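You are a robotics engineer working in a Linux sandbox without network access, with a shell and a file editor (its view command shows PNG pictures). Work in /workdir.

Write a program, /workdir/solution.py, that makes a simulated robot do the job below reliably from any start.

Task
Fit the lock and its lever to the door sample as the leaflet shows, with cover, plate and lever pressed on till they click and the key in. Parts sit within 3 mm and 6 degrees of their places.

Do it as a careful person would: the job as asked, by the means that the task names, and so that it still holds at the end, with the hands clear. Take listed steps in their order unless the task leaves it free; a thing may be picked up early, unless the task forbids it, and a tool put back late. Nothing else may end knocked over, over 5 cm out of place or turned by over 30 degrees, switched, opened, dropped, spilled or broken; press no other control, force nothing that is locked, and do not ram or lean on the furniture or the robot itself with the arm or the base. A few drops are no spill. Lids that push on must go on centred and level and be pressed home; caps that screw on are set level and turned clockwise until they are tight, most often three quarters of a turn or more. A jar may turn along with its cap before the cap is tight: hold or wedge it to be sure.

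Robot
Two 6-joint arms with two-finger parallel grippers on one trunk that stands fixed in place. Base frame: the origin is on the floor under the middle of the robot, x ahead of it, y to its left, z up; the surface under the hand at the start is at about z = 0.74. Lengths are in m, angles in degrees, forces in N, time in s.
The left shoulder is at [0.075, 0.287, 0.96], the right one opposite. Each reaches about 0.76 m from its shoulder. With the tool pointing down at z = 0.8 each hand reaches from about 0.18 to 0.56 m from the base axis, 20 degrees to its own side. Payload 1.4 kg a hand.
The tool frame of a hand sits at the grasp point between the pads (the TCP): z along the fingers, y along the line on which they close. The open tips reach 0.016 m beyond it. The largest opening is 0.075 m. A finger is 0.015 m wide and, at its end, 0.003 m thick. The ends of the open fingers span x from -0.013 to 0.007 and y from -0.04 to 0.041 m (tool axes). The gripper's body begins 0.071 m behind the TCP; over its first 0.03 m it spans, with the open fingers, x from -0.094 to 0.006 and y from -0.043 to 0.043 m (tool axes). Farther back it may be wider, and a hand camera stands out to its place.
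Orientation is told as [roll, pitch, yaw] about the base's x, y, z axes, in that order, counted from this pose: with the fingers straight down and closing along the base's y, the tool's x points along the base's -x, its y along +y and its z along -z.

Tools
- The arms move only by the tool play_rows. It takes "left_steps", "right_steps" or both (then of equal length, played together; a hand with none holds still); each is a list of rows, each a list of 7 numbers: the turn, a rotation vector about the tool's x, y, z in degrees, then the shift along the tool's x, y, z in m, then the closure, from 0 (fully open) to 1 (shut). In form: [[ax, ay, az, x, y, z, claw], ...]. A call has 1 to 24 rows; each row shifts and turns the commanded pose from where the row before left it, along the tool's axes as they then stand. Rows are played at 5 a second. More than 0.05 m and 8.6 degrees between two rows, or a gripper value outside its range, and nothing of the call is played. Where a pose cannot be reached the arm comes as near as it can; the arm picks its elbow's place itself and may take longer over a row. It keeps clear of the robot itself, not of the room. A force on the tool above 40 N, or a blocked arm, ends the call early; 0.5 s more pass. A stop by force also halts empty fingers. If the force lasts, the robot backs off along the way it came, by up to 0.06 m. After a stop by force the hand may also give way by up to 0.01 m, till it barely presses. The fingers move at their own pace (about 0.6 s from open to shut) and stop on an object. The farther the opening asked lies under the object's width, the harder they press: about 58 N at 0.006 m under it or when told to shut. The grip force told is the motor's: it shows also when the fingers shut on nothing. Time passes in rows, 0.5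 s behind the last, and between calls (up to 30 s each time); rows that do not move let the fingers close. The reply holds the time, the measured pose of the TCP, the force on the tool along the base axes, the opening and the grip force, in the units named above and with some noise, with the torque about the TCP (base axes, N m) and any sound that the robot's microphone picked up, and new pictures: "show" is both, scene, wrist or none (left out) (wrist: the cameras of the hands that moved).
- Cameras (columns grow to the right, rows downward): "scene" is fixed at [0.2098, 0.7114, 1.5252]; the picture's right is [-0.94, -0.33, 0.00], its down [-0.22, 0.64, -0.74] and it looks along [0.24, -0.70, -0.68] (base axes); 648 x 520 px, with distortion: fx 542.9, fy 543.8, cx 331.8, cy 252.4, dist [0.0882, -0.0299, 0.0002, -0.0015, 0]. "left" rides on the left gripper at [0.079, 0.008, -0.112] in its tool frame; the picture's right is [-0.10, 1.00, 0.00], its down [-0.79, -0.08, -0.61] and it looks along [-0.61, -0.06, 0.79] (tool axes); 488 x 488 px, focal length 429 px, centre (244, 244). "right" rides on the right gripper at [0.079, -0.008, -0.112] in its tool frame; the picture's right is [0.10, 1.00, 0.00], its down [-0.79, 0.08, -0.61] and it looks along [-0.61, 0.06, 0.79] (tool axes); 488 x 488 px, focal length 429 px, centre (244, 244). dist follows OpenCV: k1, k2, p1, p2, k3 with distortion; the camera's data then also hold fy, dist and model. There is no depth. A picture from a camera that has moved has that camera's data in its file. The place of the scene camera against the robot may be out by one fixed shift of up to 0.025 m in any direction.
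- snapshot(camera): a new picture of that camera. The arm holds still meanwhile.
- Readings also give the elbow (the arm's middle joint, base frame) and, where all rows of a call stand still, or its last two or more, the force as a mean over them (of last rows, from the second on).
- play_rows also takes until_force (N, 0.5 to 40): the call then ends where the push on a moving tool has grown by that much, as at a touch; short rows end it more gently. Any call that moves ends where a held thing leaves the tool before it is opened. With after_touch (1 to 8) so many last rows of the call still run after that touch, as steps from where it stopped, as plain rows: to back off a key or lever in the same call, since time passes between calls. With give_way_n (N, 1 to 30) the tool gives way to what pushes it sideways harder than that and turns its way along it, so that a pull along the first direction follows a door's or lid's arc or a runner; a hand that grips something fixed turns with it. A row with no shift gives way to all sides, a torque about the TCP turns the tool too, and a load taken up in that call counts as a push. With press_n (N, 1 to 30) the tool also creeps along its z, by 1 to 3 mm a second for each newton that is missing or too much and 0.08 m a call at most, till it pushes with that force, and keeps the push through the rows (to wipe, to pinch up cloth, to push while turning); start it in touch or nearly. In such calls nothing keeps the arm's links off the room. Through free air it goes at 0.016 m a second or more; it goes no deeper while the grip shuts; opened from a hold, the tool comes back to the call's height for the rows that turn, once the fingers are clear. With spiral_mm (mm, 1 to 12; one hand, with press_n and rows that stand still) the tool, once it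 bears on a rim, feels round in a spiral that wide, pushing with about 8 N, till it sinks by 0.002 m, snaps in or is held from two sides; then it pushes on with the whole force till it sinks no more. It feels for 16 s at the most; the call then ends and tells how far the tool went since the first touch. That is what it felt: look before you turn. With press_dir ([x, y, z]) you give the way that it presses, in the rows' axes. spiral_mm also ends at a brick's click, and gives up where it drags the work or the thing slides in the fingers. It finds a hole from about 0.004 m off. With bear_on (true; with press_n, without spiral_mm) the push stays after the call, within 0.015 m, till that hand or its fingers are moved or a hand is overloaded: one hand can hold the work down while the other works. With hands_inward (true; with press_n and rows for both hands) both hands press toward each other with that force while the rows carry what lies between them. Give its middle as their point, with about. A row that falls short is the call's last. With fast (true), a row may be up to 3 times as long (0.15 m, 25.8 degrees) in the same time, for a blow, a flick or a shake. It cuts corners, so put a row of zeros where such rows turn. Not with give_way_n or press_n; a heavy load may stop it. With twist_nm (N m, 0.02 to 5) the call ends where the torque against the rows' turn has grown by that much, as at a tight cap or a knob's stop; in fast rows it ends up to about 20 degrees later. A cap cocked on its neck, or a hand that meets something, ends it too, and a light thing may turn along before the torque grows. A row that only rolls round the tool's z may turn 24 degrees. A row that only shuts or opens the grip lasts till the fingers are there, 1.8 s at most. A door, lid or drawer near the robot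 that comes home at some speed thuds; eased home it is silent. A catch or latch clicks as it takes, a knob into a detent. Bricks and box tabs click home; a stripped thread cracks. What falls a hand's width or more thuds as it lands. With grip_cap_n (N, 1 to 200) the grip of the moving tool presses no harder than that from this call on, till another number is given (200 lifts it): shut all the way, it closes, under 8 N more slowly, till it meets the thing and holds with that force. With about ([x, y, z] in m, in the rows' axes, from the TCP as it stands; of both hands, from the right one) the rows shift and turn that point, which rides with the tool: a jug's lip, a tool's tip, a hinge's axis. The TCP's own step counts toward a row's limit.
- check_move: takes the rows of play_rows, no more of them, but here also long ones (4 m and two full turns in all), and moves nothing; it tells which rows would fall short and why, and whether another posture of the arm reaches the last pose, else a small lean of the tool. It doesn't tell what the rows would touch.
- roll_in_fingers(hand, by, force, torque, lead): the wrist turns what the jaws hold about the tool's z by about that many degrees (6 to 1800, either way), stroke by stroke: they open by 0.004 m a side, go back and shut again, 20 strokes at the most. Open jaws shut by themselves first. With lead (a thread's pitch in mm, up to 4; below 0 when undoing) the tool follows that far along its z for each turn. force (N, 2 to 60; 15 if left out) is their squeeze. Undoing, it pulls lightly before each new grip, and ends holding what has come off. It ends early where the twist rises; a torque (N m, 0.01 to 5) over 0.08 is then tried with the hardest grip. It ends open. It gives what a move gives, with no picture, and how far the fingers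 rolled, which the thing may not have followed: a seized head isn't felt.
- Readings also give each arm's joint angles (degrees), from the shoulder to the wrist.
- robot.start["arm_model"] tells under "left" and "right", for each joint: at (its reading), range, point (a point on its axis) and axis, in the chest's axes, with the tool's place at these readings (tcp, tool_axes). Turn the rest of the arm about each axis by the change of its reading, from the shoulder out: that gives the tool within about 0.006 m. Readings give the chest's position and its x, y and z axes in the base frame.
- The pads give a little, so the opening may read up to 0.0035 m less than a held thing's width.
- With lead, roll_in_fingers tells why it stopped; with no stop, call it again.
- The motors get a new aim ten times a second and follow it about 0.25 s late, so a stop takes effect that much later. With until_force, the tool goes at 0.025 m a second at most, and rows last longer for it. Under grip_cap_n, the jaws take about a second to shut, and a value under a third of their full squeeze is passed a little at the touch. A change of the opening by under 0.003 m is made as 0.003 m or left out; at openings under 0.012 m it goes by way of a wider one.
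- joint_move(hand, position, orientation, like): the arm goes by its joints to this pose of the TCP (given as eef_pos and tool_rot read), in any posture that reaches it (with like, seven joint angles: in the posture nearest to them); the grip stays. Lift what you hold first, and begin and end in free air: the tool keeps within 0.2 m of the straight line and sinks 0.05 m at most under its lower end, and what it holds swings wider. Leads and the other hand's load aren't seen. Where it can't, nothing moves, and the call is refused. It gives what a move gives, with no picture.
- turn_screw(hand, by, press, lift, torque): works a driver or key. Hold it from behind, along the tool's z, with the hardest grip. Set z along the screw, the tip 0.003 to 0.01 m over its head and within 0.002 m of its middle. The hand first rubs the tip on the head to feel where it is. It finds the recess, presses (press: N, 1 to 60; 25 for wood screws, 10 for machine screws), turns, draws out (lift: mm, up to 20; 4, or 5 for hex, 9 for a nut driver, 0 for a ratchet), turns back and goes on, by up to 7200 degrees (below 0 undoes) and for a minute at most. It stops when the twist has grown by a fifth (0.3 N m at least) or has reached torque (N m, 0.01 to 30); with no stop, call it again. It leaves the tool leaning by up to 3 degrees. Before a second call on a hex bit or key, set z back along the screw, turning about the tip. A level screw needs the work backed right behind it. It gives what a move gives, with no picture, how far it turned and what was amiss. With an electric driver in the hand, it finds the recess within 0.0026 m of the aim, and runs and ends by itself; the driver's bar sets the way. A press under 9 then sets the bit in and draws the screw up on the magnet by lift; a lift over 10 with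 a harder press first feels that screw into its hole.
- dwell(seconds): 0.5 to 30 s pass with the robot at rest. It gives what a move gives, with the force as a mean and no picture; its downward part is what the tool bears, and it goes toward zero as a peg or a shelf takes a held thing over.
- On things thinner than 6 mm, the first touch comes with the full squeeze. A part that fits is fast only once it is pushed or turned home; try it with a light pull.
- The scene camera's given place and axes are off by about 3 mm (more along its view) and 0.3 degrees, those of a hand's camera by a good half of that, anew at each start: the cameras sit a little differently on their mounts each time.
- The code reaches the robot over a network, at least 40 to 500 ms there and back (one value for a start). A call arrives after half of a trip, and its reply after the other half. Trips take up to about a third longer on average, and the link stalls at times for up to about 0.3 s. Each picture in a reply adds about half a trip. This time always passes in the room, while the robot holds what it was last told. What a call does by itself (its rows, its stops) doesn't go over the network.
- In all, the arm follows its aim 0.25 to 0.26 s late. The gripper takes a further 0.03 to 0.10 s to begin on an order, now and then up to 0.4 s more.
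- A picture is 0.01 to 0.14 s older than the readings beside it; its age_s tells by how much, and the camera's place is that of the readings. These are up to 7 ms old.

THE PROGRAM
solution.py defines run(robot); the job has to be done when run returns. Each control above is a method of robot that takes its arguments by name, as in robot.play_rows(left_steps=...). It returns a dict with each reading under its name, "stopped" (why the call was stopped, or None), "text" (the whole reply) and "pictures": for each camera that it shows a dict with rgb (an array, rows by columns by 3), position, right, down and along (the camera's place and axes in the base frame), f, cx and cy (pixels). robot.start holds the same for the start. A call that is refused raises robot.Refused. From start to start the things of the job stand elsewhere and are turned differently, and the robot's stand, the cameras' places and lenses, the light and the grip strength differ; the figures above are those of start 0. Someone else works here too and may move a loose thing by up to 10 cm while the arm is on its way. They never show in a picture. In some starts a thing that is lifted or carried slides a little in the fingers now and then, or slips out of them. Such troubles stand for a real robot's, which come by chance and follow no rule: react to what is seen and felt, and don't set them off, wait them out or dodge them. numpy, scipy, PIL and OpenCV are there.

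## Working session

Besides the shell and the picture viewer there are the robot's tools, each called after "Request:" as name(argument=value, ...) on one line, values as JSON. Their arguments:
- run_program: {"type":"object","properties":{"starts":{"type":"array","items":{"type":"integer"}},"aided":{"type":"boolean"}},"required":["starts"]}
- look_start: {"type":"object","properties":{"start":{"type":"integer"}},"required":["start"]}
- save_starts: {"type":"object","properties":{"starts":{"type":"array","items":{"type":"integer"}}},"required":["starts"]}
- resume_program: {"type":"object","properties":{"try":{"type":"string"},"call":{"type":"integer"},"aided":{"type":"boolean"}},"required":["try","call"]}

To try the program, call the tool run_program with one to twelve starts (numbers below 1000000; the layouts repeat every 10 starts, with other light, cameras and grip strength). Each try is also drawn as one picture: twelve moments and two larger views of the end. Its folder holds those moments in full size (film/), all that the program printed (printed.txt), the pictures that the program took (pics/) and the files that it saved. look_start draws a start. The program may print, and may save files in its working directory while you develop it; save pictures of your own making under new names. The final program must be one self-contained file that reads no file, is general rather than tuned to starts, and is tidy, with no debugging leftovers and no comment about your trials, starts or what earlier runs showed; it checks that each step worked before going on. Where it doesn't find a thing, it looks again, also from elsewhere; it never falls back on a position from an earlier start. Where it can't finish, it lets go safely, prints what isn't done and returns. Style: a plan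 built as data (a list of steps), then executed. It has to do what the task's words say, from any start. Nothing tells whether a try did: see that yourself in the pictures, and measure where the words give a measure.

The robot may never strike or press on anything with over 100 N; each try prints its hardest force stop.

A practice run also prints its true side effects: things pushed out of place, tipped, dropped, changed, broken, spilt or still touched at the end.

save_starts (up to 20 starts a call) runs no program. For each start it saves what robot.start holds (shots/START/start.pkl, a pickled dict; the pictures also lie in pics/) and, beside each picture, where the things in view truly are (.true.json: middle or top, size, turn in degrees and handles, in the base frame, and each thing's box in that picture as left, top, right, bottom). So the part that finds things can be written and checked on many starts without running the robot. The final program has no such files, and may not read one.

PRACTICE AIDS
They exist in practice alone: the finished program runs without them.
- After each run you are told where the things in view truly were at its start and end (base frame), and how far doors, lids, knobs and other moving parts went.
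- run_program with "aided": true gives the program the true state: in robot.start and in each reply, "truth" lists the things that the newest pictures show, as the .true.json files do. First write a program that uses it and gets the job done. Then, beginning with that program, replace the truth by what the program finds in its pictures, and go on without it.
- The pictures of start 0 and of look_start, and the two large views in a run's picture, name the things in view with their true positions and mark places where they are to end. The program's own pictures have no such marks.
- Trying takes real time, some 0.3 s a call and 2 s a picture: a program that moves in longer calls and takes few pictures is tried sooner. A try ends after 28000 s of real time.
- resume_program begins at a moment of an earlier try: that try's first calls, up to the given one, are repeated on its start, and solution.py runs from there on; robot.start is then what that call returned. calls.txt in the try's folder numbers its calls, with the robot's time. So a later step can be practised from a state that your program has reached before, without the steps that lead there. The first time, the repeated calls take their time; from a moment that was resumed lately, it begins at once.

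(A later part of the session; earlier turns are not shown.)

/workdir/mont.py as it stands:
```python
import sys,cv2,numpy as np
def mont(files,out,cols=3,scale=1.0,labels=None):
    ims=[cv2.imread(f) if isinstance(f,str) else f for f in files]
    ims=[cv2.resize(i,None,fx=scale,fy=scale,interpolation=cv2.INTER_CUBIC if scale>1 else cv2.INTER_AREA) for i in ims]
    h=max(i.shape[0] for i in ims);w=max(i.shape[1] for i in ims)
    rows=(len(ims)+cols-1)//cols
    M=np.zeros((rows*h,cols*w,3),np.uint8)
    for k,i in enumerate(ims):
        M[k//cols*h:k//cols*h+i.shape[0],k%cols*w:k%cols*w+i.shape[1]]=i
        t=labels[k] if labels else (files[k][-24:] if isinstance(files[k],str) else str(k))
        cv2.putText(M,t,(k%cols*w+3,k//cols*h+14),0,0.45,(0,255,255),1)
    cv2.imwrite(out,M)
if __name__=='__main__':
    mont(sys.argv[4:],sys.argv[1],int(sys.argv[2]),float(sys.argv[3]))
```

```bash
cd /workdir && cat src/a_geom.py src/e_belief.py src/f_eyes.py
```

```text
from copy import copy
from functools import lru_cache
from itertools import combinations, islice, product

import numpy as np
import cv2
from scipy.spatial import ConvexHull
from scipy.spatial.transform import Rotation

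MM = 0.001
X, Y, Z = np.eye(3)


# ---------------------------------------------------------------- poses

def unit(v):
    v = np.asarray(v, float)
    return v / np.linalg.norm(v, axis=-1, keepdims=True)


def rot(vector):
    """The rotation matrix of a rotation vector in radians."""
    return cv2.Rodrigues(np.asarray(vector, float))[0]


def turn(axis, degrees):
    return rot(np.asarray(axis, float) * np.radians(degrees))


def rotvec(matrix):
    return Rotation.from_matrix(matrix[:3, :3]).as_rotvec()


def pose(place=(0, 0, 0), axes=None):
    result = np.eye(4)
    result[:3, 3] = place
    if axes is not None:
        result[:3, :3] = axes
    return result


def flat(x, y, z, yaw):
    return pose((x, y, z), turn(Z, yaw))


def lying_on(down):
    """The least turn that brings a direction to point down."""
    return Rotation.align_vectors([-Z], [down])[0]


def inv(a):
    return pose(-a[:3, :3].T @ a[:3, 3], a[:3, :3].T)


def carry(a, points):
    return np.asarray(points, float) @ a[:3, :3].T + a[:3, 3]


def nudge(six):
    """The pose of a small shift (first three) and turn (last three)."""
    return pose(six[:3], rot(six[3:6]))


def six_of(a):
    return np.r_[a[:3, 3], rotvec(a)]


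def yaw_of(a):
    return np.degrees(np.arctan2(a[1, 0] - a[0, 1], a[0, 0] + a[1, 1]))


def tilt_of(a):
    return np.degrees(np.arccos(np.clip(a[2, 2], -1, 1)))


def wrap(degrees, period=360.0):
    return (degrees + period / 2) % period - period / 2


def shifted(a, by):
    return pose(a[:3, 3] + by, a[:3, :3])


def about(point, axes):
    """The pose that turns round a point given in millimetres."""
    return pose((np.eye(3) - axes) @ point * MM, axes)


def apart(a, b):
    """The distance and the angle in degrees between two poses."""
    return np.linalg.norm(a[:3, 3] - b[:3, 3]), np.degrees(np.linalg.norm(rotvec(inv(a) @ b)))


# ---------------------------------------------------------------- arms and beliefs

HANDS = ("left", "right")
TABLE = 0.74
STIFFNESS = np.array([80, 80, 80, 10, 10, 10.0])
FLEX = 1 / 12


def partner(hand):
    return HANDS[hand == "left"]


def read_pose(reply, hand):
    axes = Rotation.from_euler("xyz", reply[hand + "_tool_rot"], degrees=True).as_matrix()
    return pose(reply[hand + "_eef_pos"], axes @ np.diag([-1.0, 1, -1]))


def camera_pose(data):
    return pose(data["position"], Rotation.from_matrix(np.c_[data["right"], data["down"], data["along"]]).as_matrix())


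class Chain:
    """An arm's geometry: a swivel, three parallel joints, and two wrist joints whose axes meet."""

    def __init__(self, start, hand):
        model, moving = start["arm_model"][hand], [0, 1, 3, 4, 5, 6]
        at, points, axes = (np.array(model[key], float)[moving] for key in ("at", "point", "axis"))
        self.limits = np.array(model["range"], float)[moving]
        self.limits[0] = np.sort(-axes[0, 2] * self.limits[0])
        self.base = start["chest position"] + np.r_[points[0, :2], points[1, 2]]
        self.shoulder = np.linalg.norm(points[1, :2] - points[0, :2])
        wrist = points[4] + axes[4] * ((points[5] - points[4]) @ axes[4])
        self.lengths = np.linalg.norm(np.diff([*points[1:4], wrist], axis=0), axis=1)
        forearm = (points[3] - points[2]) @ turn(Z, axes[0, 2] * at[0])
        self.bend = np.degrees(np.arctan2(forearm[0], forearm[2])) - at[1] - at[2]
        self.tip = np.array(model["tool_axes"]) @ (model["tcp"] - wrist)

    def links(self, q):
        """The tool's pose, and for each joint a point on its axis and that axis."""
        swivel = turn(Z, -q[0])
        angles = np.radians(np.cumsum(q[1:4]) + (0, self.bend, 0))
        steps = self.lengths[:, None] * (np.sin(angles)[:, None] * swivel[:, 0] + np.cos(angles)[:, None] * Z)
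        points = self.base + np.cumsum([0 * Z, self.shoulder * swivel[:, 0], *steps, 0 * Z], axis=0)
        pitched = swivel @ rot(Y * angles[2])
        axes = pitched @ turn(X, 90 - q[4]) @ turn(Z, -q[5])
        lines = np.array([-Z, *[swivel[:, 1]] * 3, -pitched[:, 0], -axes[:, 2]])
        return pose(points[5] + axes @ self.tip, axes), points, lines

    def tool(self, q):
        return self.links(q)[0]

    def own_weight(self, q):
        """The torques that the arm's own weight puts on its joints."""
        tool, points, lines = self.links(q)
        middles = [*(points[1:4] + points[2:5]) / 2, carry(tool, (-0.03, 0, -0.1))]
        return sum(np.cross(lines, middle - points) @ -Z * weight * (np.arange(6) < joints)
                   for middle, weight, joints in zip(middles, (9.8, 8.8, 4.9, 8.8), (2, 3, 4, 6)))

    def slopes(self, q):
        """How the tool shifts and turns in its own frame per radian of each joint."""
        tool, points, lines = self.links(q)
        return np.c_[np.cross(lines, tool[:3, 3] - points) @ tool[:3, :3], lines @ tool[:3, :3]].T

    def joints(self, tool):
        """The joint angles for a tool pose, or for many. Out of reach, the elbow's angle lies below its range."""
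        x, y, z = (tool[..., :3, 3] - tool[..., :3, :3] @ self.tip - self.base).T
        swivel, columns = -np.arctan2(y, x), tool[..., :3, :3].T
        ahead = np.cos(swivel) * columns[:, 0] - np.sin(swivel) * columns[:, 1]
        aside = np.sin(swivel) * columns[:, 0] + np.cos(swivel) * columns[:, 1]
        pitch = np.arctan2(ahead[2], columns[2, 2]) % (2 * np.pi)
        out = np.hypot(x, y) - self.shoulder - self.lengths[2] * np.sin(pitch)
        up = z - self.lengths[2] * np.cos(pitch)
        upper, lower = self.lengths[:2]
        cosine = (out ** 2 + up ** 2 - upper ** 2 - lower ** 2) / (2 * upper * lower)
        elbow = np.arccos(np.clip(cosine, -1, 1)) - 10 * np.maximum(cosine - 1, 0) - (cosine > 1)
        lift = np.arctan2(out, up) - np.arctan2(lower * np.sin(elbow), upper + lower * np.cos(elbow))
        side, roll = np.arcsin(np.clip(aside[2], -1, 1)), -np.arctan2(aside[0], aside[1])
        return np.degrees([swivel, lift, elbow, pitch - lift - elbow, side, roll]).T + (0, 0, -self.bend, self.bend, 90, 0)

    def margin(self, q):
        """Degrees left to the nearest joint limit; a nearly straight elbow counts as one."""
        nearest = np.minimum(q - self.limits[:, 0], self.limits[:, 1] - q).min(-1)
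        return np.minimum(nearest, (q[..., 2] + self.bend - 22) / 2)


def adjoint(a):
    """Carries a small shift and turn from the frame `a` to the frame that it is given in."""
    result = np.kron(np.eye(2), a[:3, :3])
    result[:3, 3:] = np.cross(a[:3, 3], a[:3, :3].T).T
    return result


class Belief:
    """A Kalman filter over the arms' errors and a tree of poses: cameras and things hang on parents.

    Each arm has a lasting error per joint and a passing one, which fades as the arm moves. Beyond
    what the motors read, the links have backlash and flex by a share of what the motors give.
    """

    LASTING = np.radians([1.0, 1.5, 1.5, 2.5, 2.5, 2.5])
    PASSING = np.radians([0.07, 0.07, 0.08, 0.13, 0.13, 0.13])
    BACKLASH = np.array([0.12, 0.02, 0, 0, 0.05, 0.02])

    def __init__(self, start):
        self.chains = {hand: Chain(start, hand) for hand in HANDS}
        self.q, self.errors, self.mounts, self.parent, self.local, self.slot = {}, {}, {}, {}, {}, {}
        self.cov = np.zeros((0, 0))
        self.give = {hand: np.zeros(6) for hand in HANDS}
        for hand in HANDS:
            self.q[hand] = self.chains[hand].joints(read_pose(start, hand))
            self.errors[hand] = np.zeros(12)
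            self.extend(hand, np.diag(np.r_[self.LASTING, self.PASSING] ** 2))
            self.mounts[hand] = inv(read_pose(start, hand)) @ camera_pose(start["pictures"][hand])
            self.put(hand + " camera", hand, self.mounts[hand], spread((1.6, 1.6, 3), 0.2))

    def extend(self, name, cov):
        self.slot[name] = slice(len(self.cov), len(self.cov) + len(cov))
        self.cov = np.pad(self.cov, (0, len(cov)))
        self.cov[self.slot[name], self.slot[name]] = cov

    def put(self, name, parent, local, cov):
        """Forgets what was known of a thing and sets it anew."""
        if name not in self.slot:
            self.extend(name, cov)
        rows = self.slot[name]
        self.cov[rows], self.cov[:, rows] = 0, 0
        self.cov[rows, rows] = cov
        self.parent[name], self.local[name] = parent, local

    def loosen(self, name, cov):
        self.cov[self.slot[name], self.slot[name]] += cov

    def hang(self, name, parent):
        """Gives a thing another parent where it stands."""
        self.local[name], slopes = self.between(parent, name)
        change = np.eye(len(self.cov))
        change[self.slot[name]] = slopes
        self.cov = change @ self.cov @ change.T
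        self.parent[name] = parent

    def moved(self, hand, read, trail=0.0):
        """Takes in a new reading of the tool's pose; `trail` tells from which side the joints came."""
        q, before = self.chains[hand].joints(read), self.q[hand]
        q = np.clip(np.where(np.abs(q - before) > 1, q - trail, before), q - self.BACKLASH, q + self.BACKLASH)
        way = np.abs(q - before).max()
        keep = np.exp(-(way / 25) ** 0.7) if way > 0.1 else 1.0
        scale = np.ones(len(self.cov))
        scale[self.slot[hand]][6:] = keep
        self.cov *= np.outer(scale, scale)
        self.loosen(hand, np.diag(np.r_[self.PASSING ** 2 * way / 400, self.PASSING ** 2 * (1 - keep ** 2)]))
        self.errors[hand][6:] *= keep
        self.q[hand] = q

    def offsets(self, hand, q):
        """True less read joint angles in degrees, for an unloaded arm at about these joints."""
        return np.degrees(self.errors[hand][:6] + self.errors[hand][6:] + FLEX * self.chains[hand].own_weight(q) / STIFFNESS)

    def joints(self, hand):
        return self.q[hand] + self.offsets(hand, self.q[hand]) - FLEX * self.give[hand]

    def place(self, name):
        if name in HANDS:
            return self.chains[name].tool(self.joints(name))
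        return np.eye(4) if name == "room" else self.place(self.parent[name]) @ self.local[name]

    def slopes(self, name):
        result = np.zeros((6, len(self.cov)))
        if name in HANDS:
            result[:, self.slot[name]] = np.tile(self.chains[name].slopes(self.joints(name)), 2)
        elif name != "room":
            result = adjoint(inv(self.local[name])) @ self.slopes(self.parent[name])
            result[:, self.slot[name]] += np.eye(6)
        return result

    def between(self, frame, name):
        """A thing's pose in another's frame, and its slopes with respect to the filter's state."""
        place = inv(self.place(frame)) @ self.place(name)
        return place, self.slopes(name) - adjoint(inv(place)) @ self.slopes(frame)

    def expect(self, frame, name):
        place, slopes = self.between(frame, name)
        return place, slopes @ self.cov @ slopes.T

    def learn(self, frame, name, place, information, pull=np.zeros(6)):
        """Takes in a measured pose of a thing in a frame; `pull` is the evidence's slope at that pose."""
        total = np.zeros(len(self.cov))
        for _ in range(3):
            now, slopes = self.between(frame, name)
            gain = self.cov @ slopes.T @ np.linalg.inv(np.eye(6) + information @ slopes @ self.cov @ slopes.T)
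            step = gain @ (pull + information @ (six_of(inv(now) @ place) + slopes @ total)) - total
            total += step
            for key, rows in self.slot.items():
                if key in HANDS:
                    self.errors[key] += step[rows]
                else:
                    self.local[key] = self.local[key] @ nudge(step[rows])
        self.cov -= gain @ information @ slopes @ self.cov
        self.cov = (self.cov + self.cov.T) / 2

    def surprise(self, frame, name, fit):
        """The squared number of standard deviations by which a fit departs from what was expected."""
        now, cov = self.expect(frame, name)
        pull = fit.pull + fit.information @ six_of(inv(now) @ fit.place)
        information = fit.information + np.linalg.inv(spread(300, 100))
        return pull @ np.linalg.solve(information + information @ cov @ information, pull)


# ---------------------------------------------------------------- finding and following things

class Kind:
    """A thing that rests on the table: its shape and height, and how it is looked for."""

    def __init__(self, shape, height, yaws=(0,), step=0.002, paint="any", probes=((0, 0, 0),), least=(0.6, 90)):
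        self.shape, self.resting, self.yaws, self.step = shape, pose(height * MM * Z), yaws, step
        self.paint, self.probes, self.least = paint, np.array(probes) * MM, least


def kinds():
    ring = [(21, 0, 0), (0, 21, 0), (-21, 0, 0), (0, -21, 0)]
    return {
        "door": Kind(door_with_mortise(), 65.5, range(-20, 21, 4), 0.004, least=(0.6, 250)),
        "holder": Kind(holder_shape(), 30, range(-48, 49, 4), 0.004, least=(0.62, 150)),
        "lock": Kind(lock_shape(), 31, range(-48, 49, 4), 0.004, "grey", [(-10, -35, 7)], (0.62, 220)),
        "cylinder": Kind(cylinder_shape(), 68, range(0, 360, 20), 0.002, "brass", [(0, 0, -5), (0, 0, -30)], (0.56, 100)),
        "plate": Kind(plate_shape(), 8.9, range(0, 360, 20), 0.002, "grey", ring, (0.7, 110)),
        "cover": Kind(cover_shape(), 8.9, (0,), 0.002, "grey", ring, (0.74, 90)),
    }


BENCH = (0.16, 0.78, -0.64, 0.64)


class Eyes:
    """Fits the things' shapes to the hand cameras' pictures and keeps the belief up to date."""

    def __init__(self, start):
        self.belief = Belief(start)
        self.kinds = kinds()
        self.shapes = {}
        self.opening = {hand: start[hand + "_gripper_width"] for hand in HANDS}
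        self.belief.put("table", "room", pose(TABLE * Z), spread((0, 0, 3), (0.3, 0.8, 0)))
        self.add("platform", platform_shape(), "room", np.eye(4), spread(0, 0))

    def open_picture(self, hand, data):
        picture = Picture(data)
        picture.hand, picture.camera = hand, hand + " camera"
        picture.read = camera_pose(data) @ inv(self.belief.mounts[hand])
        picture.blockers = [(finger_shape(self.opening[hand]), inv(self.belief.local[picture.camera]), 1.5 * MM)]
        self.belief.moved(hand, picture.read)
        return picture

    def blockers(self, picture, name):
        back, other = inv(self.belief.place(picture.camera)), partner(picture.hand)
        found = [(shape, back @ self.belief.place(key), -0.6 * MM) for key, shape in self.shapes.items() if key != name]
        return found + [(hand_shape(self.opening[other]), back @ self.belief.place(other), 2 * MM)]

    def see_fingers(self, picture):
        """Learns from the fingers' edges how the camera sits on its hand."""
        shape = finger_shape(self.opening[picture.hand])
        shape.solids = []
        blockers, picture.blockers = picture.blockers, []
        expected, cov = self.belief.expect(picture.camera, picture.hand)
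        fit = fit_near(picture, shape, expected, 2 * cov + spread(0.3, 0.05), tries=8)
        picture.blockers = blockers
        if fit.good(0.68):
            self.belief.learn(picture.camera, picture.hand, fit.place, fit.information, fit.pull)
        return fit

    def see(self, picture, name, doubts=(spread(0.5, 0.3),), quality=0.45, count=30):
        """Fits a thing near where it is believed to be, with growing doubts about that.

        Gives the fit, or None if the thing isn't seen there.
        """
        expected, cov = self.belief.expect(picture.camera, name)
        shape, blockers = self.shapes[name], self.blockers(picture, name)
        if len(picture.project(shape, expected, blockers)[0]) < 0.8 * count:
            return None
        fit, doubt = fit_near(picture, shape, expected, 2 * cov + doubts[0], blockers), doubts[0]
        for wider in doubts[1:]:
            if not fit.good(0.68, count):
                other = fit_near(picture, shape, expected, 2 * cov + wider, blockers, 7)
                if other.merit - 0.3 * max(fit.count - other.count, 0) > fit.merit + 5 + 0.055 * fit.count:
                    fit, doubt = other, wider
        surprise = self.belief.surprise(picture.camera, name, fit)
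        note(picture, name, fit, surprise)
        if not fit.good(quality, count):
            return None
        if surprise > 30 or doubt is not doubts[0]:
            self.belief.loosen(name, doubt)
        self.belief.learn(picture.camera, name, fit.place, fit.information, fit.pull)
        return fit

    def candidates(self, picture, name, area=BENCH):
        """Fits of a thing at the likeliest places on the table, best first."""
        kind = self.kinds[name]
        table, cov = self.belief.expect(picture.camera, "table")
        found = []
        for place in sweep(picture, inv(table), kind, area):
            spin = 0.5 * (kind.yaws[1] - kind.yaws[0]) if len(kind.yaws) > 1 else 0.1
            slopes = adjoint(inv(place))
            slopes[[0, 1, 5]] = 0
            doubt = slopes @ cov @ slopes.T + spread((kind.step / MM, kind.step / MM, 1), (0.3, 0.3, spin))
            doubt += np.linalg.norm(doubt[2, 2]) * np.diag([0.5, 0.5, 0, 0, 0, 0])
            found.append(fit_near(picture, kind.shape, table @ place, doubt, self.blockers(picture, name)))
        found.sort(key=lambda fit: -fit.quality * min(1, fit.count / 80))
        if found and found[0].good(0.35):
            doubt = spread(1.5, (1, 1, spin / 2) if kind.step > 0.003 else (0.2, 0.2, spin / 2))
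            again = fit_near(picture, kind.shape, found[0].place, doubt, self.blockers(picture, name), tries=6)
            if again.quality > found[0].quality + 0.02:
                found[0] = again
        return found

    def convincing(self, name, fit):
        holes = name == "cylinder" or (fit.holes or 0) > 0.66
        return fit.good(*self.kinds[name].least) and holes

    def add(self, name, shape, parent, local, cov):
        self.belief.put(name, parent, local, cov)
        self.shapes[name] = shape

    def settle(self, picture, name, fit):
        """Takes a fit as the first sight of a thing that rests on the table."""
        kind = self.kinds[name]
        place = self.belief.between("table", picture.camera)[0] @ fit.place
        resting = flat(*place[:2, 3], 0, yaw_of(place)) @ kind.resting
        self.add(name, kind.shape, "table", resting, spread((40, 40, 1.5 if name == "door" else 0.4), (0.1, 0.1, 5)))
        self.belief.learn(picture.camera, name, fit.place, fit.information, fit.pull)


def note(*what):
    pass
```

```bash
cd /workdir && grep -v "  pic" runs/044_start62/log.txt | awk '/found lock/{f=1} f' | cut -c1-150 | tail -42; grep "  pic" runs/044_start62/log.txt | tail -24 | cut -c1-150
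```

```text
260.2 CHECKPOINT 94 found lock
267.3 TAKE lock right 59.18717465898252 [ 8.9 -2.8 -3.6] 0.021231080099034152
284.8   settle [ 1.1 -0.4 -4. ] [-0.   0.  -0.1]
285.8   settle [ 0.5 -1.9 -0.1] [ 0.2  0.  -0.1]
285.8   settle [ 0.3 -1.9  0. ] [ 0.3 -0.  -0. ]
287.8 closed 19.8 21.231080099034152 [ 0.3 -0.   0.   0.3 -0.  -0. ]
290.2 in hand [ 1.8  1.7 -1.6  8.7 -1.5  2.5] 4.404223079101951
291.7 CALL 110 dwell {'seconds': 0.5} F [1.2, 0.4, -5.3] 
291.7 CHECKPOINT 110 held lock
304.6   corner [ 0.8  2.5 -0.4] [-0.3  3.1  2.7]
305.6   corner [ 5.7  8.7 -0.9] [0.6 2.9 3.7]
305.6   corner [ 5.7  8.7 -0.9] [0.6 2.9 3.7]
308.9   corner [17.3  1.3 -1.5] [0.2 0.4 2.4]
311.1   corner [36.  1. -1.] [0.4 0.2 0.6]
313.1   corner [55.1  0.7 -1.2] [0.4 0.1 0.6]
319.6   corner [55.6  1.4 -1.7] [0.1 0.2 0.7]
319.6   settle [-20.3   0.1 -21.7] [ 8.3 -2.4  2.2]
321.9   settle [-1.8  0.5 -0.9] [-0.1 -0.3 -0.4]
325.9   tip [ 1.3  3.9 -2.1]
329.0   short 3.1939677440758762
330.9   corner [73.7  0.7  0.2] [ 0.  -0.  -0.2]
330.9   settle [ -7.7   9.5 -22.7] [ 0.   0.2 -0. ]
333.6   settle [-0.1  1.2 -0.5] [-0.2 -0.1 -0.4]
336.3   tip [ 0.8  2.5 -2. ]
339.4   short 2.30205531204164
341.2   corner [72.5  0.5  0.5] [-0.   0.1 -0.2]
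341.2   settle [36.6  7.3 -7. ] [-0.1  0.   0. ]
344.3   settle [ 0.2 -2.5 -1.1] [ 0.  -0.1  0.5]
345.3   settle [ 0.5 -0.2 -0.3] [0.1 0.  0.2]
347.9   tip [ 1.8  2.1 -2.1]
350.9   short 3.500032327198088
352.8   corner [72.1  0.5  0.6] [-0.   0.1 -0.2]
352.8   settle [-12.7   9.5 -21.4] [-0.2  0.  -0.3]
355.4   settle [ 0.1  0.5 -0.5] [ 0.2 -0.1 -0.4]
357.9   tip [ 1.1  3.3 -1.5]
360.9   short 2.2060493159701267
362.7 SETBACK the lock does not go home
279.8   pic 32 r lock 0.70/312 s4 [ 2.2 -1.2 -4.  -0.2 -0.5 -0.1]
281.8   pic 33 r lock 0.68/297 s1 [-0.1 -0.1 -0.3  0.   0.1 -0.2]
285.8   pic 34 r lock 0.65/247 s2 [-0.1 -0.1 -0.3  0.   0.2  0. ]
290.2   pic 35 r lock 0.68/218 s3 [ 2.4 -0.4  0.2 -0.6  0.2 -1.4]
299.0   pic 36 r door 0.83/106/0.85 s2 [-0.7  0.8 -0.5  0.2 -0.   0. ]
299.0   pic 36 r lock 0.68/216 s1 [ 0.  -0.3  0.  -0.1 -0.  -0.5]
301.3   pic 37 r door 0.77/142/0.72 s4 [ 0.8 -0.3 -0.7  0.1 -0.   0. ]
301.3   pic 37 r lock 0.68/217 s0 [ 0.1 -0.1 -0.  -0.   0.  -0.1]
319.6   pic 38 r door 0.82/164/0.83 s6 [ 2.4  0.3  0.7  0.1 -0.2  0.2]
319.6   pic 38 r lock 0.79/53 s4 [ 2.2  0.7 -0.8 -0.3 -0.2  0.1]
330.9   pic 39 r door 0.87/222/0.93 s1 [-0.9  0.1  0.3  0.  -0.  -0.1]
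330.9   pic 39 r lock 0.72/87 s5 [ 0.9  0.8  0.2  0.  -0.1 -0.2]
330.9   pic 40 r door 0.87/222/0.93 s1 [-0.7 -0.3  0.1 -0.   0.  -0. ]
330.9   pic 40 r lock 0.70/87 s1 [-0.4 -0.   0.2  0.  -0.1 -0.1]
341.2   pic 41 r door 0.87/223/0.93 s0 [-0.1 -0.   0.5  0.1 -0.  -0. ]
341.2   pic 41 r lock 0.73/86 s4 [-1.1  0.5  0.5 -0.   0.1 -0.3]
341.2   pic 42 r door 0.87/223/0.93 s0 [-0.2 -0.1  0.   0.   0.   0. ]
341.2   pic 42 r lock 0.74/86 s1 [-0.9 -0.   0.3 -0.   0.1 -0.1]
352.8   pic 43 r door 0.87/181/0.92 s1 [-0.6  0.2  0.5  0.1 -0.  -0. ]
352.8   pic 43 r lock 0.71/79 s8 [ 0.1  0.7  0.5  0.   0.1 -0.3]
352.8   pic 44 r door 0.86/192/0.92 s0 [-0.3 -0.1  0.   0.   0.   0. ]
352.8   pic 44 r lock 0.74/78 s3 [-1.1 -0.1  0.3 -0.1  0.  -0.2]
362.7   pic 45 r door 0.87/215/0.93 s0 [ 0.1  0.2  0.4  0.1 -0.   0.1]
362.7   pic 45 r lock 0.71/86 s3 [ 0.3  0.8  0.2  0.  -0.  -0.2]
```

```bash
cd /workdir && ls runs/044_start62 runs/044_start62/film; python mont.py tmp/m.png 2 0.7 runs/044_start62/dbg/039.jpg runs/044_start62/dbg/045.jpg; grep -h "short" runs/04[1-4]_start*/log.txt | awk '{printf "%.1f ", $3}'; echo; grep -h -A3 "short" runs/04[2-4]_start*/log.txt | grep corner | head -30 | cut -c1-60
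```

```text
runs/044_start62:
calls.txt
ck_110.pkl
ck_64.pkl
ck_76.pkl
ck_94.pkl
dbg
film
film.png
log.txt
pics
printed.txt
raw
solution.py

runs/044_start62/film:
00_0s.png
01_36s.png
02_59s.png
03_82s.png
04_102s.png
05_134s.png
06_162s.png
07_194s.png
08_232s.png
09_279s.png
10_331s.png
11_374s.png
0.9 -0.6 0.2 -0.8 0.7 -1.3 1.9 1.8 -0.2 0.0 0.1 0.0 0.0 0.0 0.0 0.0 0.1 0.0 0.0 0.0 0.0 0.0 0.1 0.0 0.0 0.0 0.0 0.0 0.5 34.0 36.0 37.0 38.0 39.0 40.0 41.0 42.0 43.0 44.0 45.0 46.0 47.0 48.0 49.0 51.0 53.0 54.0 55.0 56.0 57.0 58.0 59.0 60.0 61.0 62.0 63.0 64.0 65.0 66.0 68.0 70.0 71.0 72.0 73.0 74.0 75.0 76.0 77.0 78.0 79.0 80.0 81.0 82.0 83.0 85.0 87.0 88.0 89.0 90.0 91.0 92.0 93.0 94.0 95.0 96.0 97.0 98.0 99.0 100.0 102.0 104.0 105.0 106.0 107.0 108.0 109.0 110.0 111.0 112.0 113.0 114.0 115.0 116.0 117.0 119.0 121.0 122.0 123.0 124.0 125.0 126.0 127.0 128.0 129.0 130.0 131.0 132.0 133.0 134.0 136.0 138.0 139.0 140.0 141.0 142.0 143.0 144.0 145.0 146.0 147.0 148.0 149.0 150.0 151.0 157.0 158.0 159.0 161.0 162.0 163.0 216.0 217.0 218.0 219.0 220.0 221.0 222.0 223.0 233.0 234.0 243.0 244.0 245.0 251.0 252.0 253.0 254.0 255.0 1.2 0.2 3.2 2.3 3.5 2.2 1.8 1.7 -0.6 -0.6 1.5 
165.6   corner [75.1  0.2  0.2] [-0.1 -0.1 -0. ]
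128.6   corner [75.2  0.2  0.3] [-0.2 -0.1  0. ]
118.2   corner [75.5  0.2  0.1] [-0.1 -0.1  0. ]
130.3   corner [76.2  0.4 -0.3] [-0.1 -0.1 -0. ]
136.4   corner [76.   0.1 -0.3] [-0.1 -0.1  0.1]
163.0   corner [76.8  0.1 -0.5] [ 0.  -0.1  0. ]
147.0   corner [74.4  0.5  0.4] [-0.2 -0.1 -0. ]
135.0   corner [74.6  0.7  0.3] [-0.2 -0.  -0.1]
204.8   corner [74.9  0.2  0.4] [-0.2 -0.1  0. ]
158.3   corner [75.4  0.2  0.3] [-0.2 -0.1  0. ]
155.8   corner [75.   0.1  0.4] [-0.1 -0.1  0. ]
108.8   corner [-11.    1.   15.4] [-1.2  5.5  3. ]
109.7   corner [-11.    1.1  15.3] [-1.2  5.5  3. ]
110.6   corner [-10.9   1.1  15.2] [-1.1  5.5  3. ]
111.5   corner [-10.9   1.3  15.1] [-1.1  5.5  3. ]
112.4   corner [-10.9   1.4  15. ] [-1.1  5.5  3. ]
113.3   corner [-10.9   1.4  15.1] [-1.1  5.5  3. ]
114.2   corner [-10.9   1.5  15. ] [-1.1  5.5  3. ]
115.0   corner [-10.9   1.5  15. ] [-1.1  5.5  3. ]
116.0   corner [-10.9   1.6  14.9] [-1.1  5.5  3. ]
116.8   corner [-10.9   1.6  14.9] [-1.1  5.5  3. ]
117.7   corner [-10.9   1.6  14.9] [-1.1  5.5  3. ]
118.6   corner [-10.9   1.6  14.8] [-1.1  5.5  3. ]
119.5   corner [-10.9   1.7  14.7] [-1.1  5.5  3. ]
123.8   corner [-7.5  3.7 13.9] [-1.   5.5  3.2]
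124.7   corner [-7.5  3.7 13.8] [-1.   5.5  3.2]
125.5   corner [-7.6  3.9 13.7] [-1.   5.5  3.2]
126.4   corner [-7.6  3.9 13.7] [-1.   5.5  3.2]
127.3   corner [-7.5  3.9 13.7] [-1.   5.5  3.2]
128.2   corner [-7.6  4.  13.6] [-1.   5.5  3.2]
```

View /workdir/tmp/m.png

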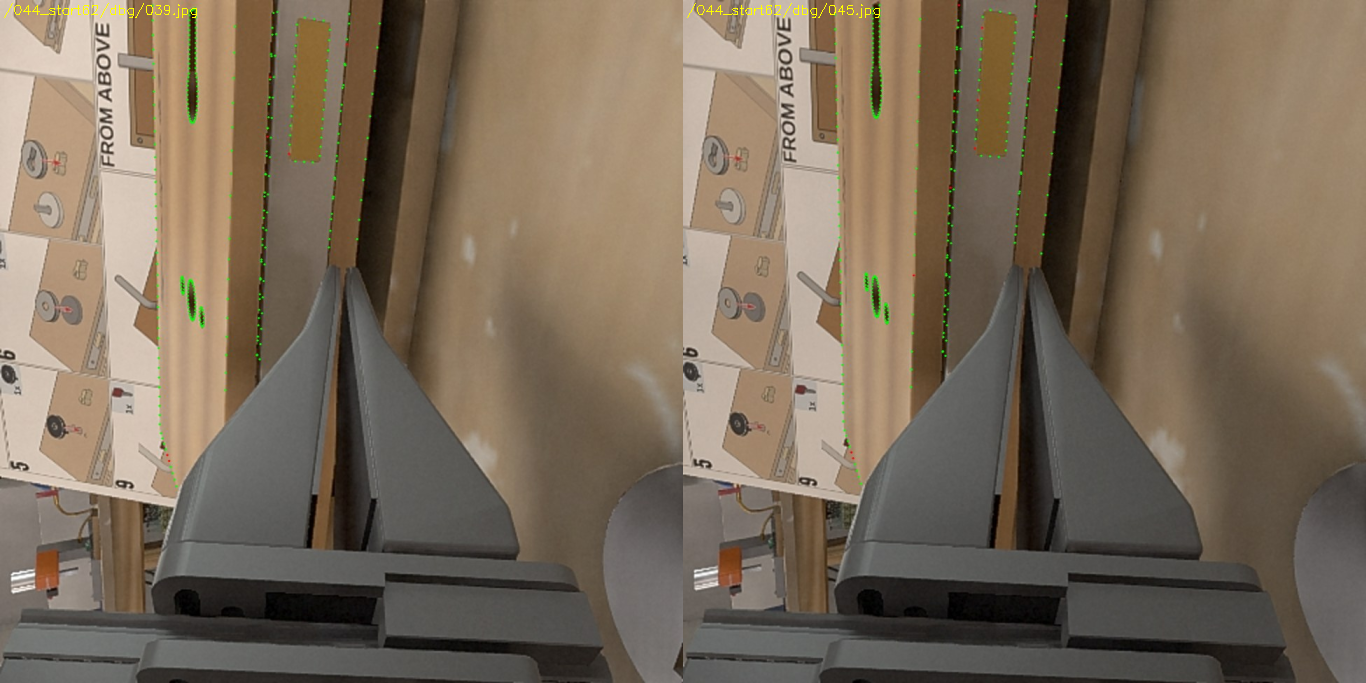

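```bash
cd /workdir && grep -v "  pic" runs/044_start43/log.txt | awk '/held lock/{f=1} f' | cut -c1-110 | grep -v settle | head -120; cat runs/044_start43/printed.txt | tail -20 | cut -c1-600
```

```text
110.6 CHECKPOINT 35 held lock
126.8   corner [ 0.4  6.1 -1.1] [0.  3.  3.3]
128.0   corner [7.3 9.8 0.4] [-0.3  2.8  3.8]
128.0   corner [7.3 9.8 0.4] [-0.3  2.8  3.8]
131.4   corner [18.3  0.3  0.6] [-0.4  0.1  2.1]
133.8   corner [37.   0.3  0.6] [-0.4  0.2  0.4]
135.8   corner [53.  -0.1  0. ] [-0.3  0.1 -0. ]
143.7   corner [52.9 -0.5 -1.9] [0.1 0.4 0.2]
150.4   tip [-1.2  0.7 -2. ]
153.9   short 0.5369289200999328
155.8   corner [75.   0.1  0.4] [-0.1 -0.1  0. ]
157.9 CALL 60 dwell {'seconds': 0.5} F [0.5, 0.0, 0.4] 
157.9 CHECKPOINT 60 lock
167.3 TAKE cylinder right 15.742966703653199 [ 0.   5.7 -8.2] 0.017
184.5 closed 16.299999999999997 17.0 [ 0.5  0.   1.2  0.  -0.2 -0.1]
186.4 in hand [ 0.8 -0.3  1.9 -0.7 -0.8  0.1] 2.254512521943212
188.7 CALL 74 dwell {'seconds': 0.5} F [0.8, -0.6, -2.1] 
188.7 CHECKPOINT 74 held cylinder
203.1   off [-0.2 -0.7 54.3] [-0.  -0.1  0.1]
204.7   off [-0.9 -0.4 52.5] [-0.   0.2  0.3]
206.9   off [-0.8 -0.3 40. ] [ 0.1 -0.   0.2]
209.3   off [-0.2 -0.2 28.5] [ 0.1 -0.2  0.1]
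211.7   off [-0.1  0.2 17.5] [-0.  -0.1  0.1]
214.1   off [-0.6 -0.1  5.9] [-0.  -0.   0.1]
215.9   off [-0.4 -0.1  0. ] [-0.  -0.1  0.1]
215.9   off [-0.4 -0.1  0. ] [-0.  -0.1  0.1]
223.0   off [-0.4  0.1 -0.7] [ 0.2 -0.2  0.4]
225.2 CALL 95 dwell {'seconds': 0.5} F [0.4, 0.1, -0.4] 
225.2 CHECKPOINT 95 cylinder
225.2 TAKE spindle right 12.850010671292601 [ 5.7  0.  -8.2] 0.008
240.8 closed 6.8999999999999995 8.0 [ 0.7  0.   0.6 -0.1  0.4 -0.1]
244.6 excess -0.0858159442197276
244.6 in hand [-2.4  0.2 -1.8  0.3  0.9 -0.3] 0.2141840557802724
246.6 CALL 107 dwell {'seconds': 0.5} F [0.0, -0.2, -1.2] 
246.6 CHECKPOINT 107 held spindle
260.2   off [-0.7  0.4 52.2] [ 0.1 -0.  -0. ]
262.2   off [-2.5 -0.9 39.4] [-0.1  0.3 -0.1]
264.6   off [-3.3 -1.8 20.2] [-0.3  0.5  0. ]
267.0   off [ 1.5  1.1 12.6] [ 0.3 -0.5  0.1]
269.2   off [ 5.5  2.9 12.6] [ 0.3 -1.4  0. ]
271.1   off [ 0.6  1.2 12.7] [-0.1 -0.3 -0.1]
272.7   off [ 1.   0.7 12.2] [-0.  -0.3 -0.1]
274.3   off [ 0.2  1.  12.5] [ 0.2 -0.1 -0.5]
275.9   off [-0.2  0.3 12.1] [-0.1  0.1  0.9]
277.5   off [ 3.3 -1.8 12.4] [-0.3 -0.6 -0.3]
279.1   off [-1.1  2.6 11.9] [ 0.3  0.2 -1.5]
280.7   off [ 0.3 -1.2 11.9] [-0.5 -0.3  1.4]
282.3   off [ 1.3  5.  12. ] [ 0.9 -0.3  1.3]
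284.3   off [-1.2 -0.4 13. ] [-0.2  0.3 -2.8]
285.9   off [ 1.9 -2.3 11.7] [-0.4 -0.2  0.3]
287.6   off [-2.   3.7 12. ] [0.6 0.3 3.4]
289.4   off [ 0.3 -2.4 12.6] [-0.3 -0.1 -2.4]
291.1   off [ 0.5  1.4 11.7] [-0.1 -0.3 -1.3]
292.9 AGAIN
294.5   off [-4.   1.  11.4] [0.  0.2 3.7]
306.2   off [-2.1 -0.8 48. ] [-0.2  0.6 -0. ]
308.1   off [-3.5  0.2 39.1] [-0.   0.4  0. ]
310.6   off [-4.1 -0.8 22.7] [-0.3  0.5  0.5]
313.0   off [-0.8  0.2  8.6] [ 0.1 -0.2  0. ]
315.1   off [4.  2.5 8.7] [ 0.6 -1.2 -0.1]
316.7   off [-0.2  0.8  7.7] [ 0.1 -0.2  0.2]
318.3   off [0.2 0.7 8.2] [ 0.3 -0.3 -0.5]
320.1   off [2.  1.6 7.8] [ 0.3 -0.4 -0.7]
321.7   off [-0.2  1.4  7.6] [ 0.3 -0.2  2.1]
323.3   off [ 2.1 -0.5  8.1] [ 0.1 -0.5 -0.1]
324.9   off [-1.6  2.6  8.5] [ 0.7  0.1 -2.5]
326.7   off [0.4 0.3 8.2] [-0.1 -0.3  2.6]
328.4   off [1.5 0.4 8.1] [ 0.3 -0.4  2.3]
330.4   off [-2.1  2.   8.7] [ 0.3  0.1 -4.6]
332.2   off [ 0.9 -1.9  7.7] [-0.5 -0.7  0.9]
334.0   off [-1.3  3.2  7.7] [-0.  -0.4  5.5]
336.1   off [0.8 0.8 8.7] [ 0.5 -0.4 -4.2]
337.7   off [ 1.8 -0.9  8.1] [-0.2 -0.7 -2.8]
339.7 AGAIN
341.4   off [0.2 1.  8. ] [ 0.2 -0.5  6.2]
357.3   off [-0.   1.1 52.1] [ 0.2 -0.2 -0. ]
359.5   off [ 9.8  6.7 50.5] [ 1.3 -2.  -0.1]
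359.5 AGAIN
361.1   off [10.5  6.7 50.9] [ 1.3 -2.4 -0.3]
374.8   off [ 0.1  2.  54.6] [ 0.2 -0.2  0.1]
376.4   off [-4.7 -1.5 48.2] [-0.5  0.7  0. ]
378.4   off [ 2.9 -0.  44.2] [-0.2 -0.8 -0.3]
380.0   off [ 5.1  0.5 43.6] [ 0.  -1.1 -0.2]
381.8   off [ 4.5  0.1 44.6] [-0.2 -0.9 -0.2]
383.7   off [ 2.3  0.2 44.7] [ 0.  -0.4 -0.9]
385.3   off [ 0.8 -0.9 44.7] [-0.1 -0.1 -0.9]
387.1   off [-0.8 -0.  44.4] [-0.7 -0.2  2.5]
388.7   off [ 1.6 -2.7 44.8] [-0.4 -0.4 -0.7]
390.5   off [-1.6  2.2 44.7] [ 0.2 -0.2 -4.5]
392.5   off [-1.   1.1 44.3] [-0.2 -0.1  4.1]
394.1   off [-0.1  0.4 44.3] [-0.1 -0.2  3.4]
396.3   off [-6.5  0.2 45. ] [-0.2  0.8 -7.4]
398.3   off [ 3.8 -2.2 43.7] [-0.6 -0.7  0.8]
400.3   off [-0.   1.4 44.2] [-0.4 -0.4  8. ]
402.7   off [-3.3 -4.5 44.6] [-1.1 -0.1 -6.4]
404.5   off [-2.5  2.  43.2] [-0.2  0.1 -3.9]
406.7 AGAIN
408.3   off [-6.4 -2.4 30.2] [-0.9  1.6  8.3]
424.1   off [ 0.2  0.2 54.9] [-0.   0.1  0.2]
425.7   off [-6.1 -2.5 48.4] [-0.5  1.3  0.3]
427.7   off [ 1.6 -0.3 42.5] [-0.  -0.1 -0.1]
430.2   off [12.9  5.1 41.9] [ 1.  -2.3 -0.3]
430.2 AGAIN
431.8   off [14.5  6.3 42. ] [ 0.9 -2.6 -0.4]
445.7   off [ 1.5  0.5 56.2] [ 0.1 -0.5 -0.1]
447.3   off [-6.3 -2.  51.4] [-0.4  1.1  0.2]
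449.6   off [ 0.7  1.3 41.3] [ 0.2 -0.2  0.2]
452.0   off [ 0.3  0.8 32.9] [ 0.1 -0.2  0.3]
454.5   off [ 2.   1.7 32.6] [ 0.4 -0.7  0.3]
456.1   off [-4.3 -2.1 27.6] [-0.4  0.8  0.1]
458.4   off [-4.3 -2.7 10.2] [-0.4  0.8 -0.1]
460.7   off [-3.8 -2.6  3.5] [-0.5  0.7  0.1]
462.6   off [-3.2 -0.9  3. ] [-0.4  0.5  0.2]
464.2   off [-2.8 -0.4  3.5] [-0.3  0.3  0.2]
465.8   off [-2.6 -0.6  3.3] [-0.2  0.3 -0.3]
467.4   off [-2.5 -1.1  3.3] [-0.2  0.4 -0.8]
469.3   off [-3.7 -0.3  3.4] [-0.2  0.6  4. ]
471.1   off [-3.3  0.2  3.8] [-0.1  0.4  0.1]
472.9   off [-3.8  0.   3.1] [-0.1  0.4 -5.2]
475.3   off [-3.9  0.3  2.8] [-0.2  0.6  5.5]
```

```bash
cd /workdir && awk '/held spindle/{f=1} f' runs/044_start43/log.txt | grep -v "  off" | cut -c1-130 | head -50; ls runs/044_start43/dbg | tail -3
```

```text
246.6 CHECKPOINT 107 held spindle
251.1   pic 30 r door 0.68/61 s4 [-1.1 -0.2 -0.9  0.2  0.3 -0.1]
251.1   pic 30 r spindle 0.78/71 s1 [ 0.7  0.1 -0.3 -0.1  0.4 -0.2]
251.1   settle [-5.8  2.7 -7.8] [-0.3 -0.   0. ]
253.2   settle [4.5 0.3 1.9] [ 0.   0.5 -0.3]
254.6   settle [-1.1 -0.6  1.6] [ 0.1 -0.1  0.1]
255.7   pic 31 r door 0.69/62/0.74 s2 [ 0.2  0.4 -0.3 -0.1  0.  -0.1]
255.7   pic 31 r spindle 0.84/71 s0 [ 0.5  0.  -0.2 -0.   0.3  0. ]
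255.7   settle [-1.3 -2.6 -2.5] [ 0.3  0.4 -0.1]
257.6   settle [ 1.2 -0.8  0.3] [ 0.   0.1 -0.1]
257.6   pic 32 r door 0.76/63/0.87 s2 [0.  0.  0.1 0.  0.2 0. ]
257.6   pic 32 r spindle 0.82/71 s2 [ 0.5  0.1  0.1 -0.   0.2 -0.1]
257.6   settle [ 1.  -0.7 -0.3] [ 0.1  0.2 -0. ]
292.9 AGAIN
299.9   pic 33 r door 0.71/51 s1 [-0.7  0.6 -0.4  0.1  0.2  0. ]
299.9   pic 33 r spindle 0.88/69 s7 [-0.5 -0.1 -3.6  0.6 -0.6 -0.1]
299.9   settle [-2.4 -0.5 -1.2] [-0.3 -1.   0.3]
301.8   settle [-1.3  0.  -0.7] [-0.1 -0.3  0.1]
301.8   pic 34 r door 0.70/54 s2 [-0.2 -0.6  0.4  0.   0.  -0. ]
301.8   pic 34 r spindle 0.87/68 s1 [ 0.7  0.  -0.1  0.1 -0.2 -0. ]
301.8   settle [-3.6  0.5 -3.3] [-0.2 -0.5  0.2]
303.7   settle [ 0.4 -0.4 -0. ] [ 0.3  0.4 -0. ]
303.7   pic 35 r door 0.73/59 s1 [ 0.3 -0.2 -0.2 -0.1  0.1 -0.1]
303.7   pic 35 r spindle 0.82/69 s1 [ 0.4  0.  -0.2 -0.   0.2  0. ]
303.7   settle [ 0.2 -0.2 -0.8] [ 0.2  0.5 -0.1]
339.7 AGAIN
347.1   pic 36 r door 0.68/56 s1 [-0.8  0.5 -0.1  0.1  0.2  0.1]
347.1   pic 36 r spindle 0.87/68 s2 [ 0.1 -0.1  0.6  0.3  0.3 -0.1]
347.1   settle [-3.   0.9 -3.6] [-0.7  0.1  0. ]
349.0   settle [-1.6  0.9 -1.7] [-0.4 -0.1  0.1]
350.3   settle [-0.1  0.6 -0.5] [-0.   0.   0.1]
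350.3   pic 37 r door 0.71/58 s2 [ 0.1 -0.4  0.3 -0.   0.1 -0. ]
350.3   pic 37 r spindle 0.86/68 s1 [ 0.3 -0.   0.1  0.   0.4  0. ]
350.3   settle [-2.   0.4 -3.5] [0.  0.2 0.1]
352.2   settle [ 1.4 -0.6 -1.2] [ 0.2  0.4 -0. ]
352.2   pic 38 r door 0.75/62/0.91 s1 [ 0.2 -0.1 -0.  -0.1  0.1 -0.1]
352.2   pic 38 r spindle 0.81/67 s0 [ 0.1 -0.   0.1  0.   0.1 -0. ]
352.2   settle [ 0.9 -0.8 -2. ] [ 0.2  0.5 -0. ]
354.2   settle [ 1.1 -1.   2. ] [ 0.2 -0.  -0. ]
355.5   settle [ 0.7  0.  -1.1] [-0.   0.1 -0.4]
359.5 AGAIN
364.8   pic 39 r door 0.65/55 s1 [-0.6 -0.   0.   0.1  0.1  0.1]
364.8   pic 39 r spindle 0.84/69 s32 [-2.5 -0.1 -5.8 -2.3  1.7  0. ]
364.8   settle [ 4.6 -2.9 -0.7] [ 1.7  0.5 -1.2]
366.8   settle [ 2.5 -0.4  0.9] [ 0.3  0.4 -0.3]
368.0   settle [ 2.6 -1.5  1.5] [ 0.4  0.4 -0.2]
369.3   pic 40 r door 0.68/54 s1 [ 0.1 -0.4  0.1 -0.   0.1 -0.1]
369.3   pic 40 r spindle 0.85/85 s6 [ 1.   0.3 -0.9 -0.2  1.6  2. ]
369.3   settle [-0.9 -0.1 -4.2] [-0.9  1.4 -1.5]
371.1   settle [-0.5 -1.9  0. ] [-0.1  0.2  0.2]
048.jpg
049.jpg
050.jpg
```

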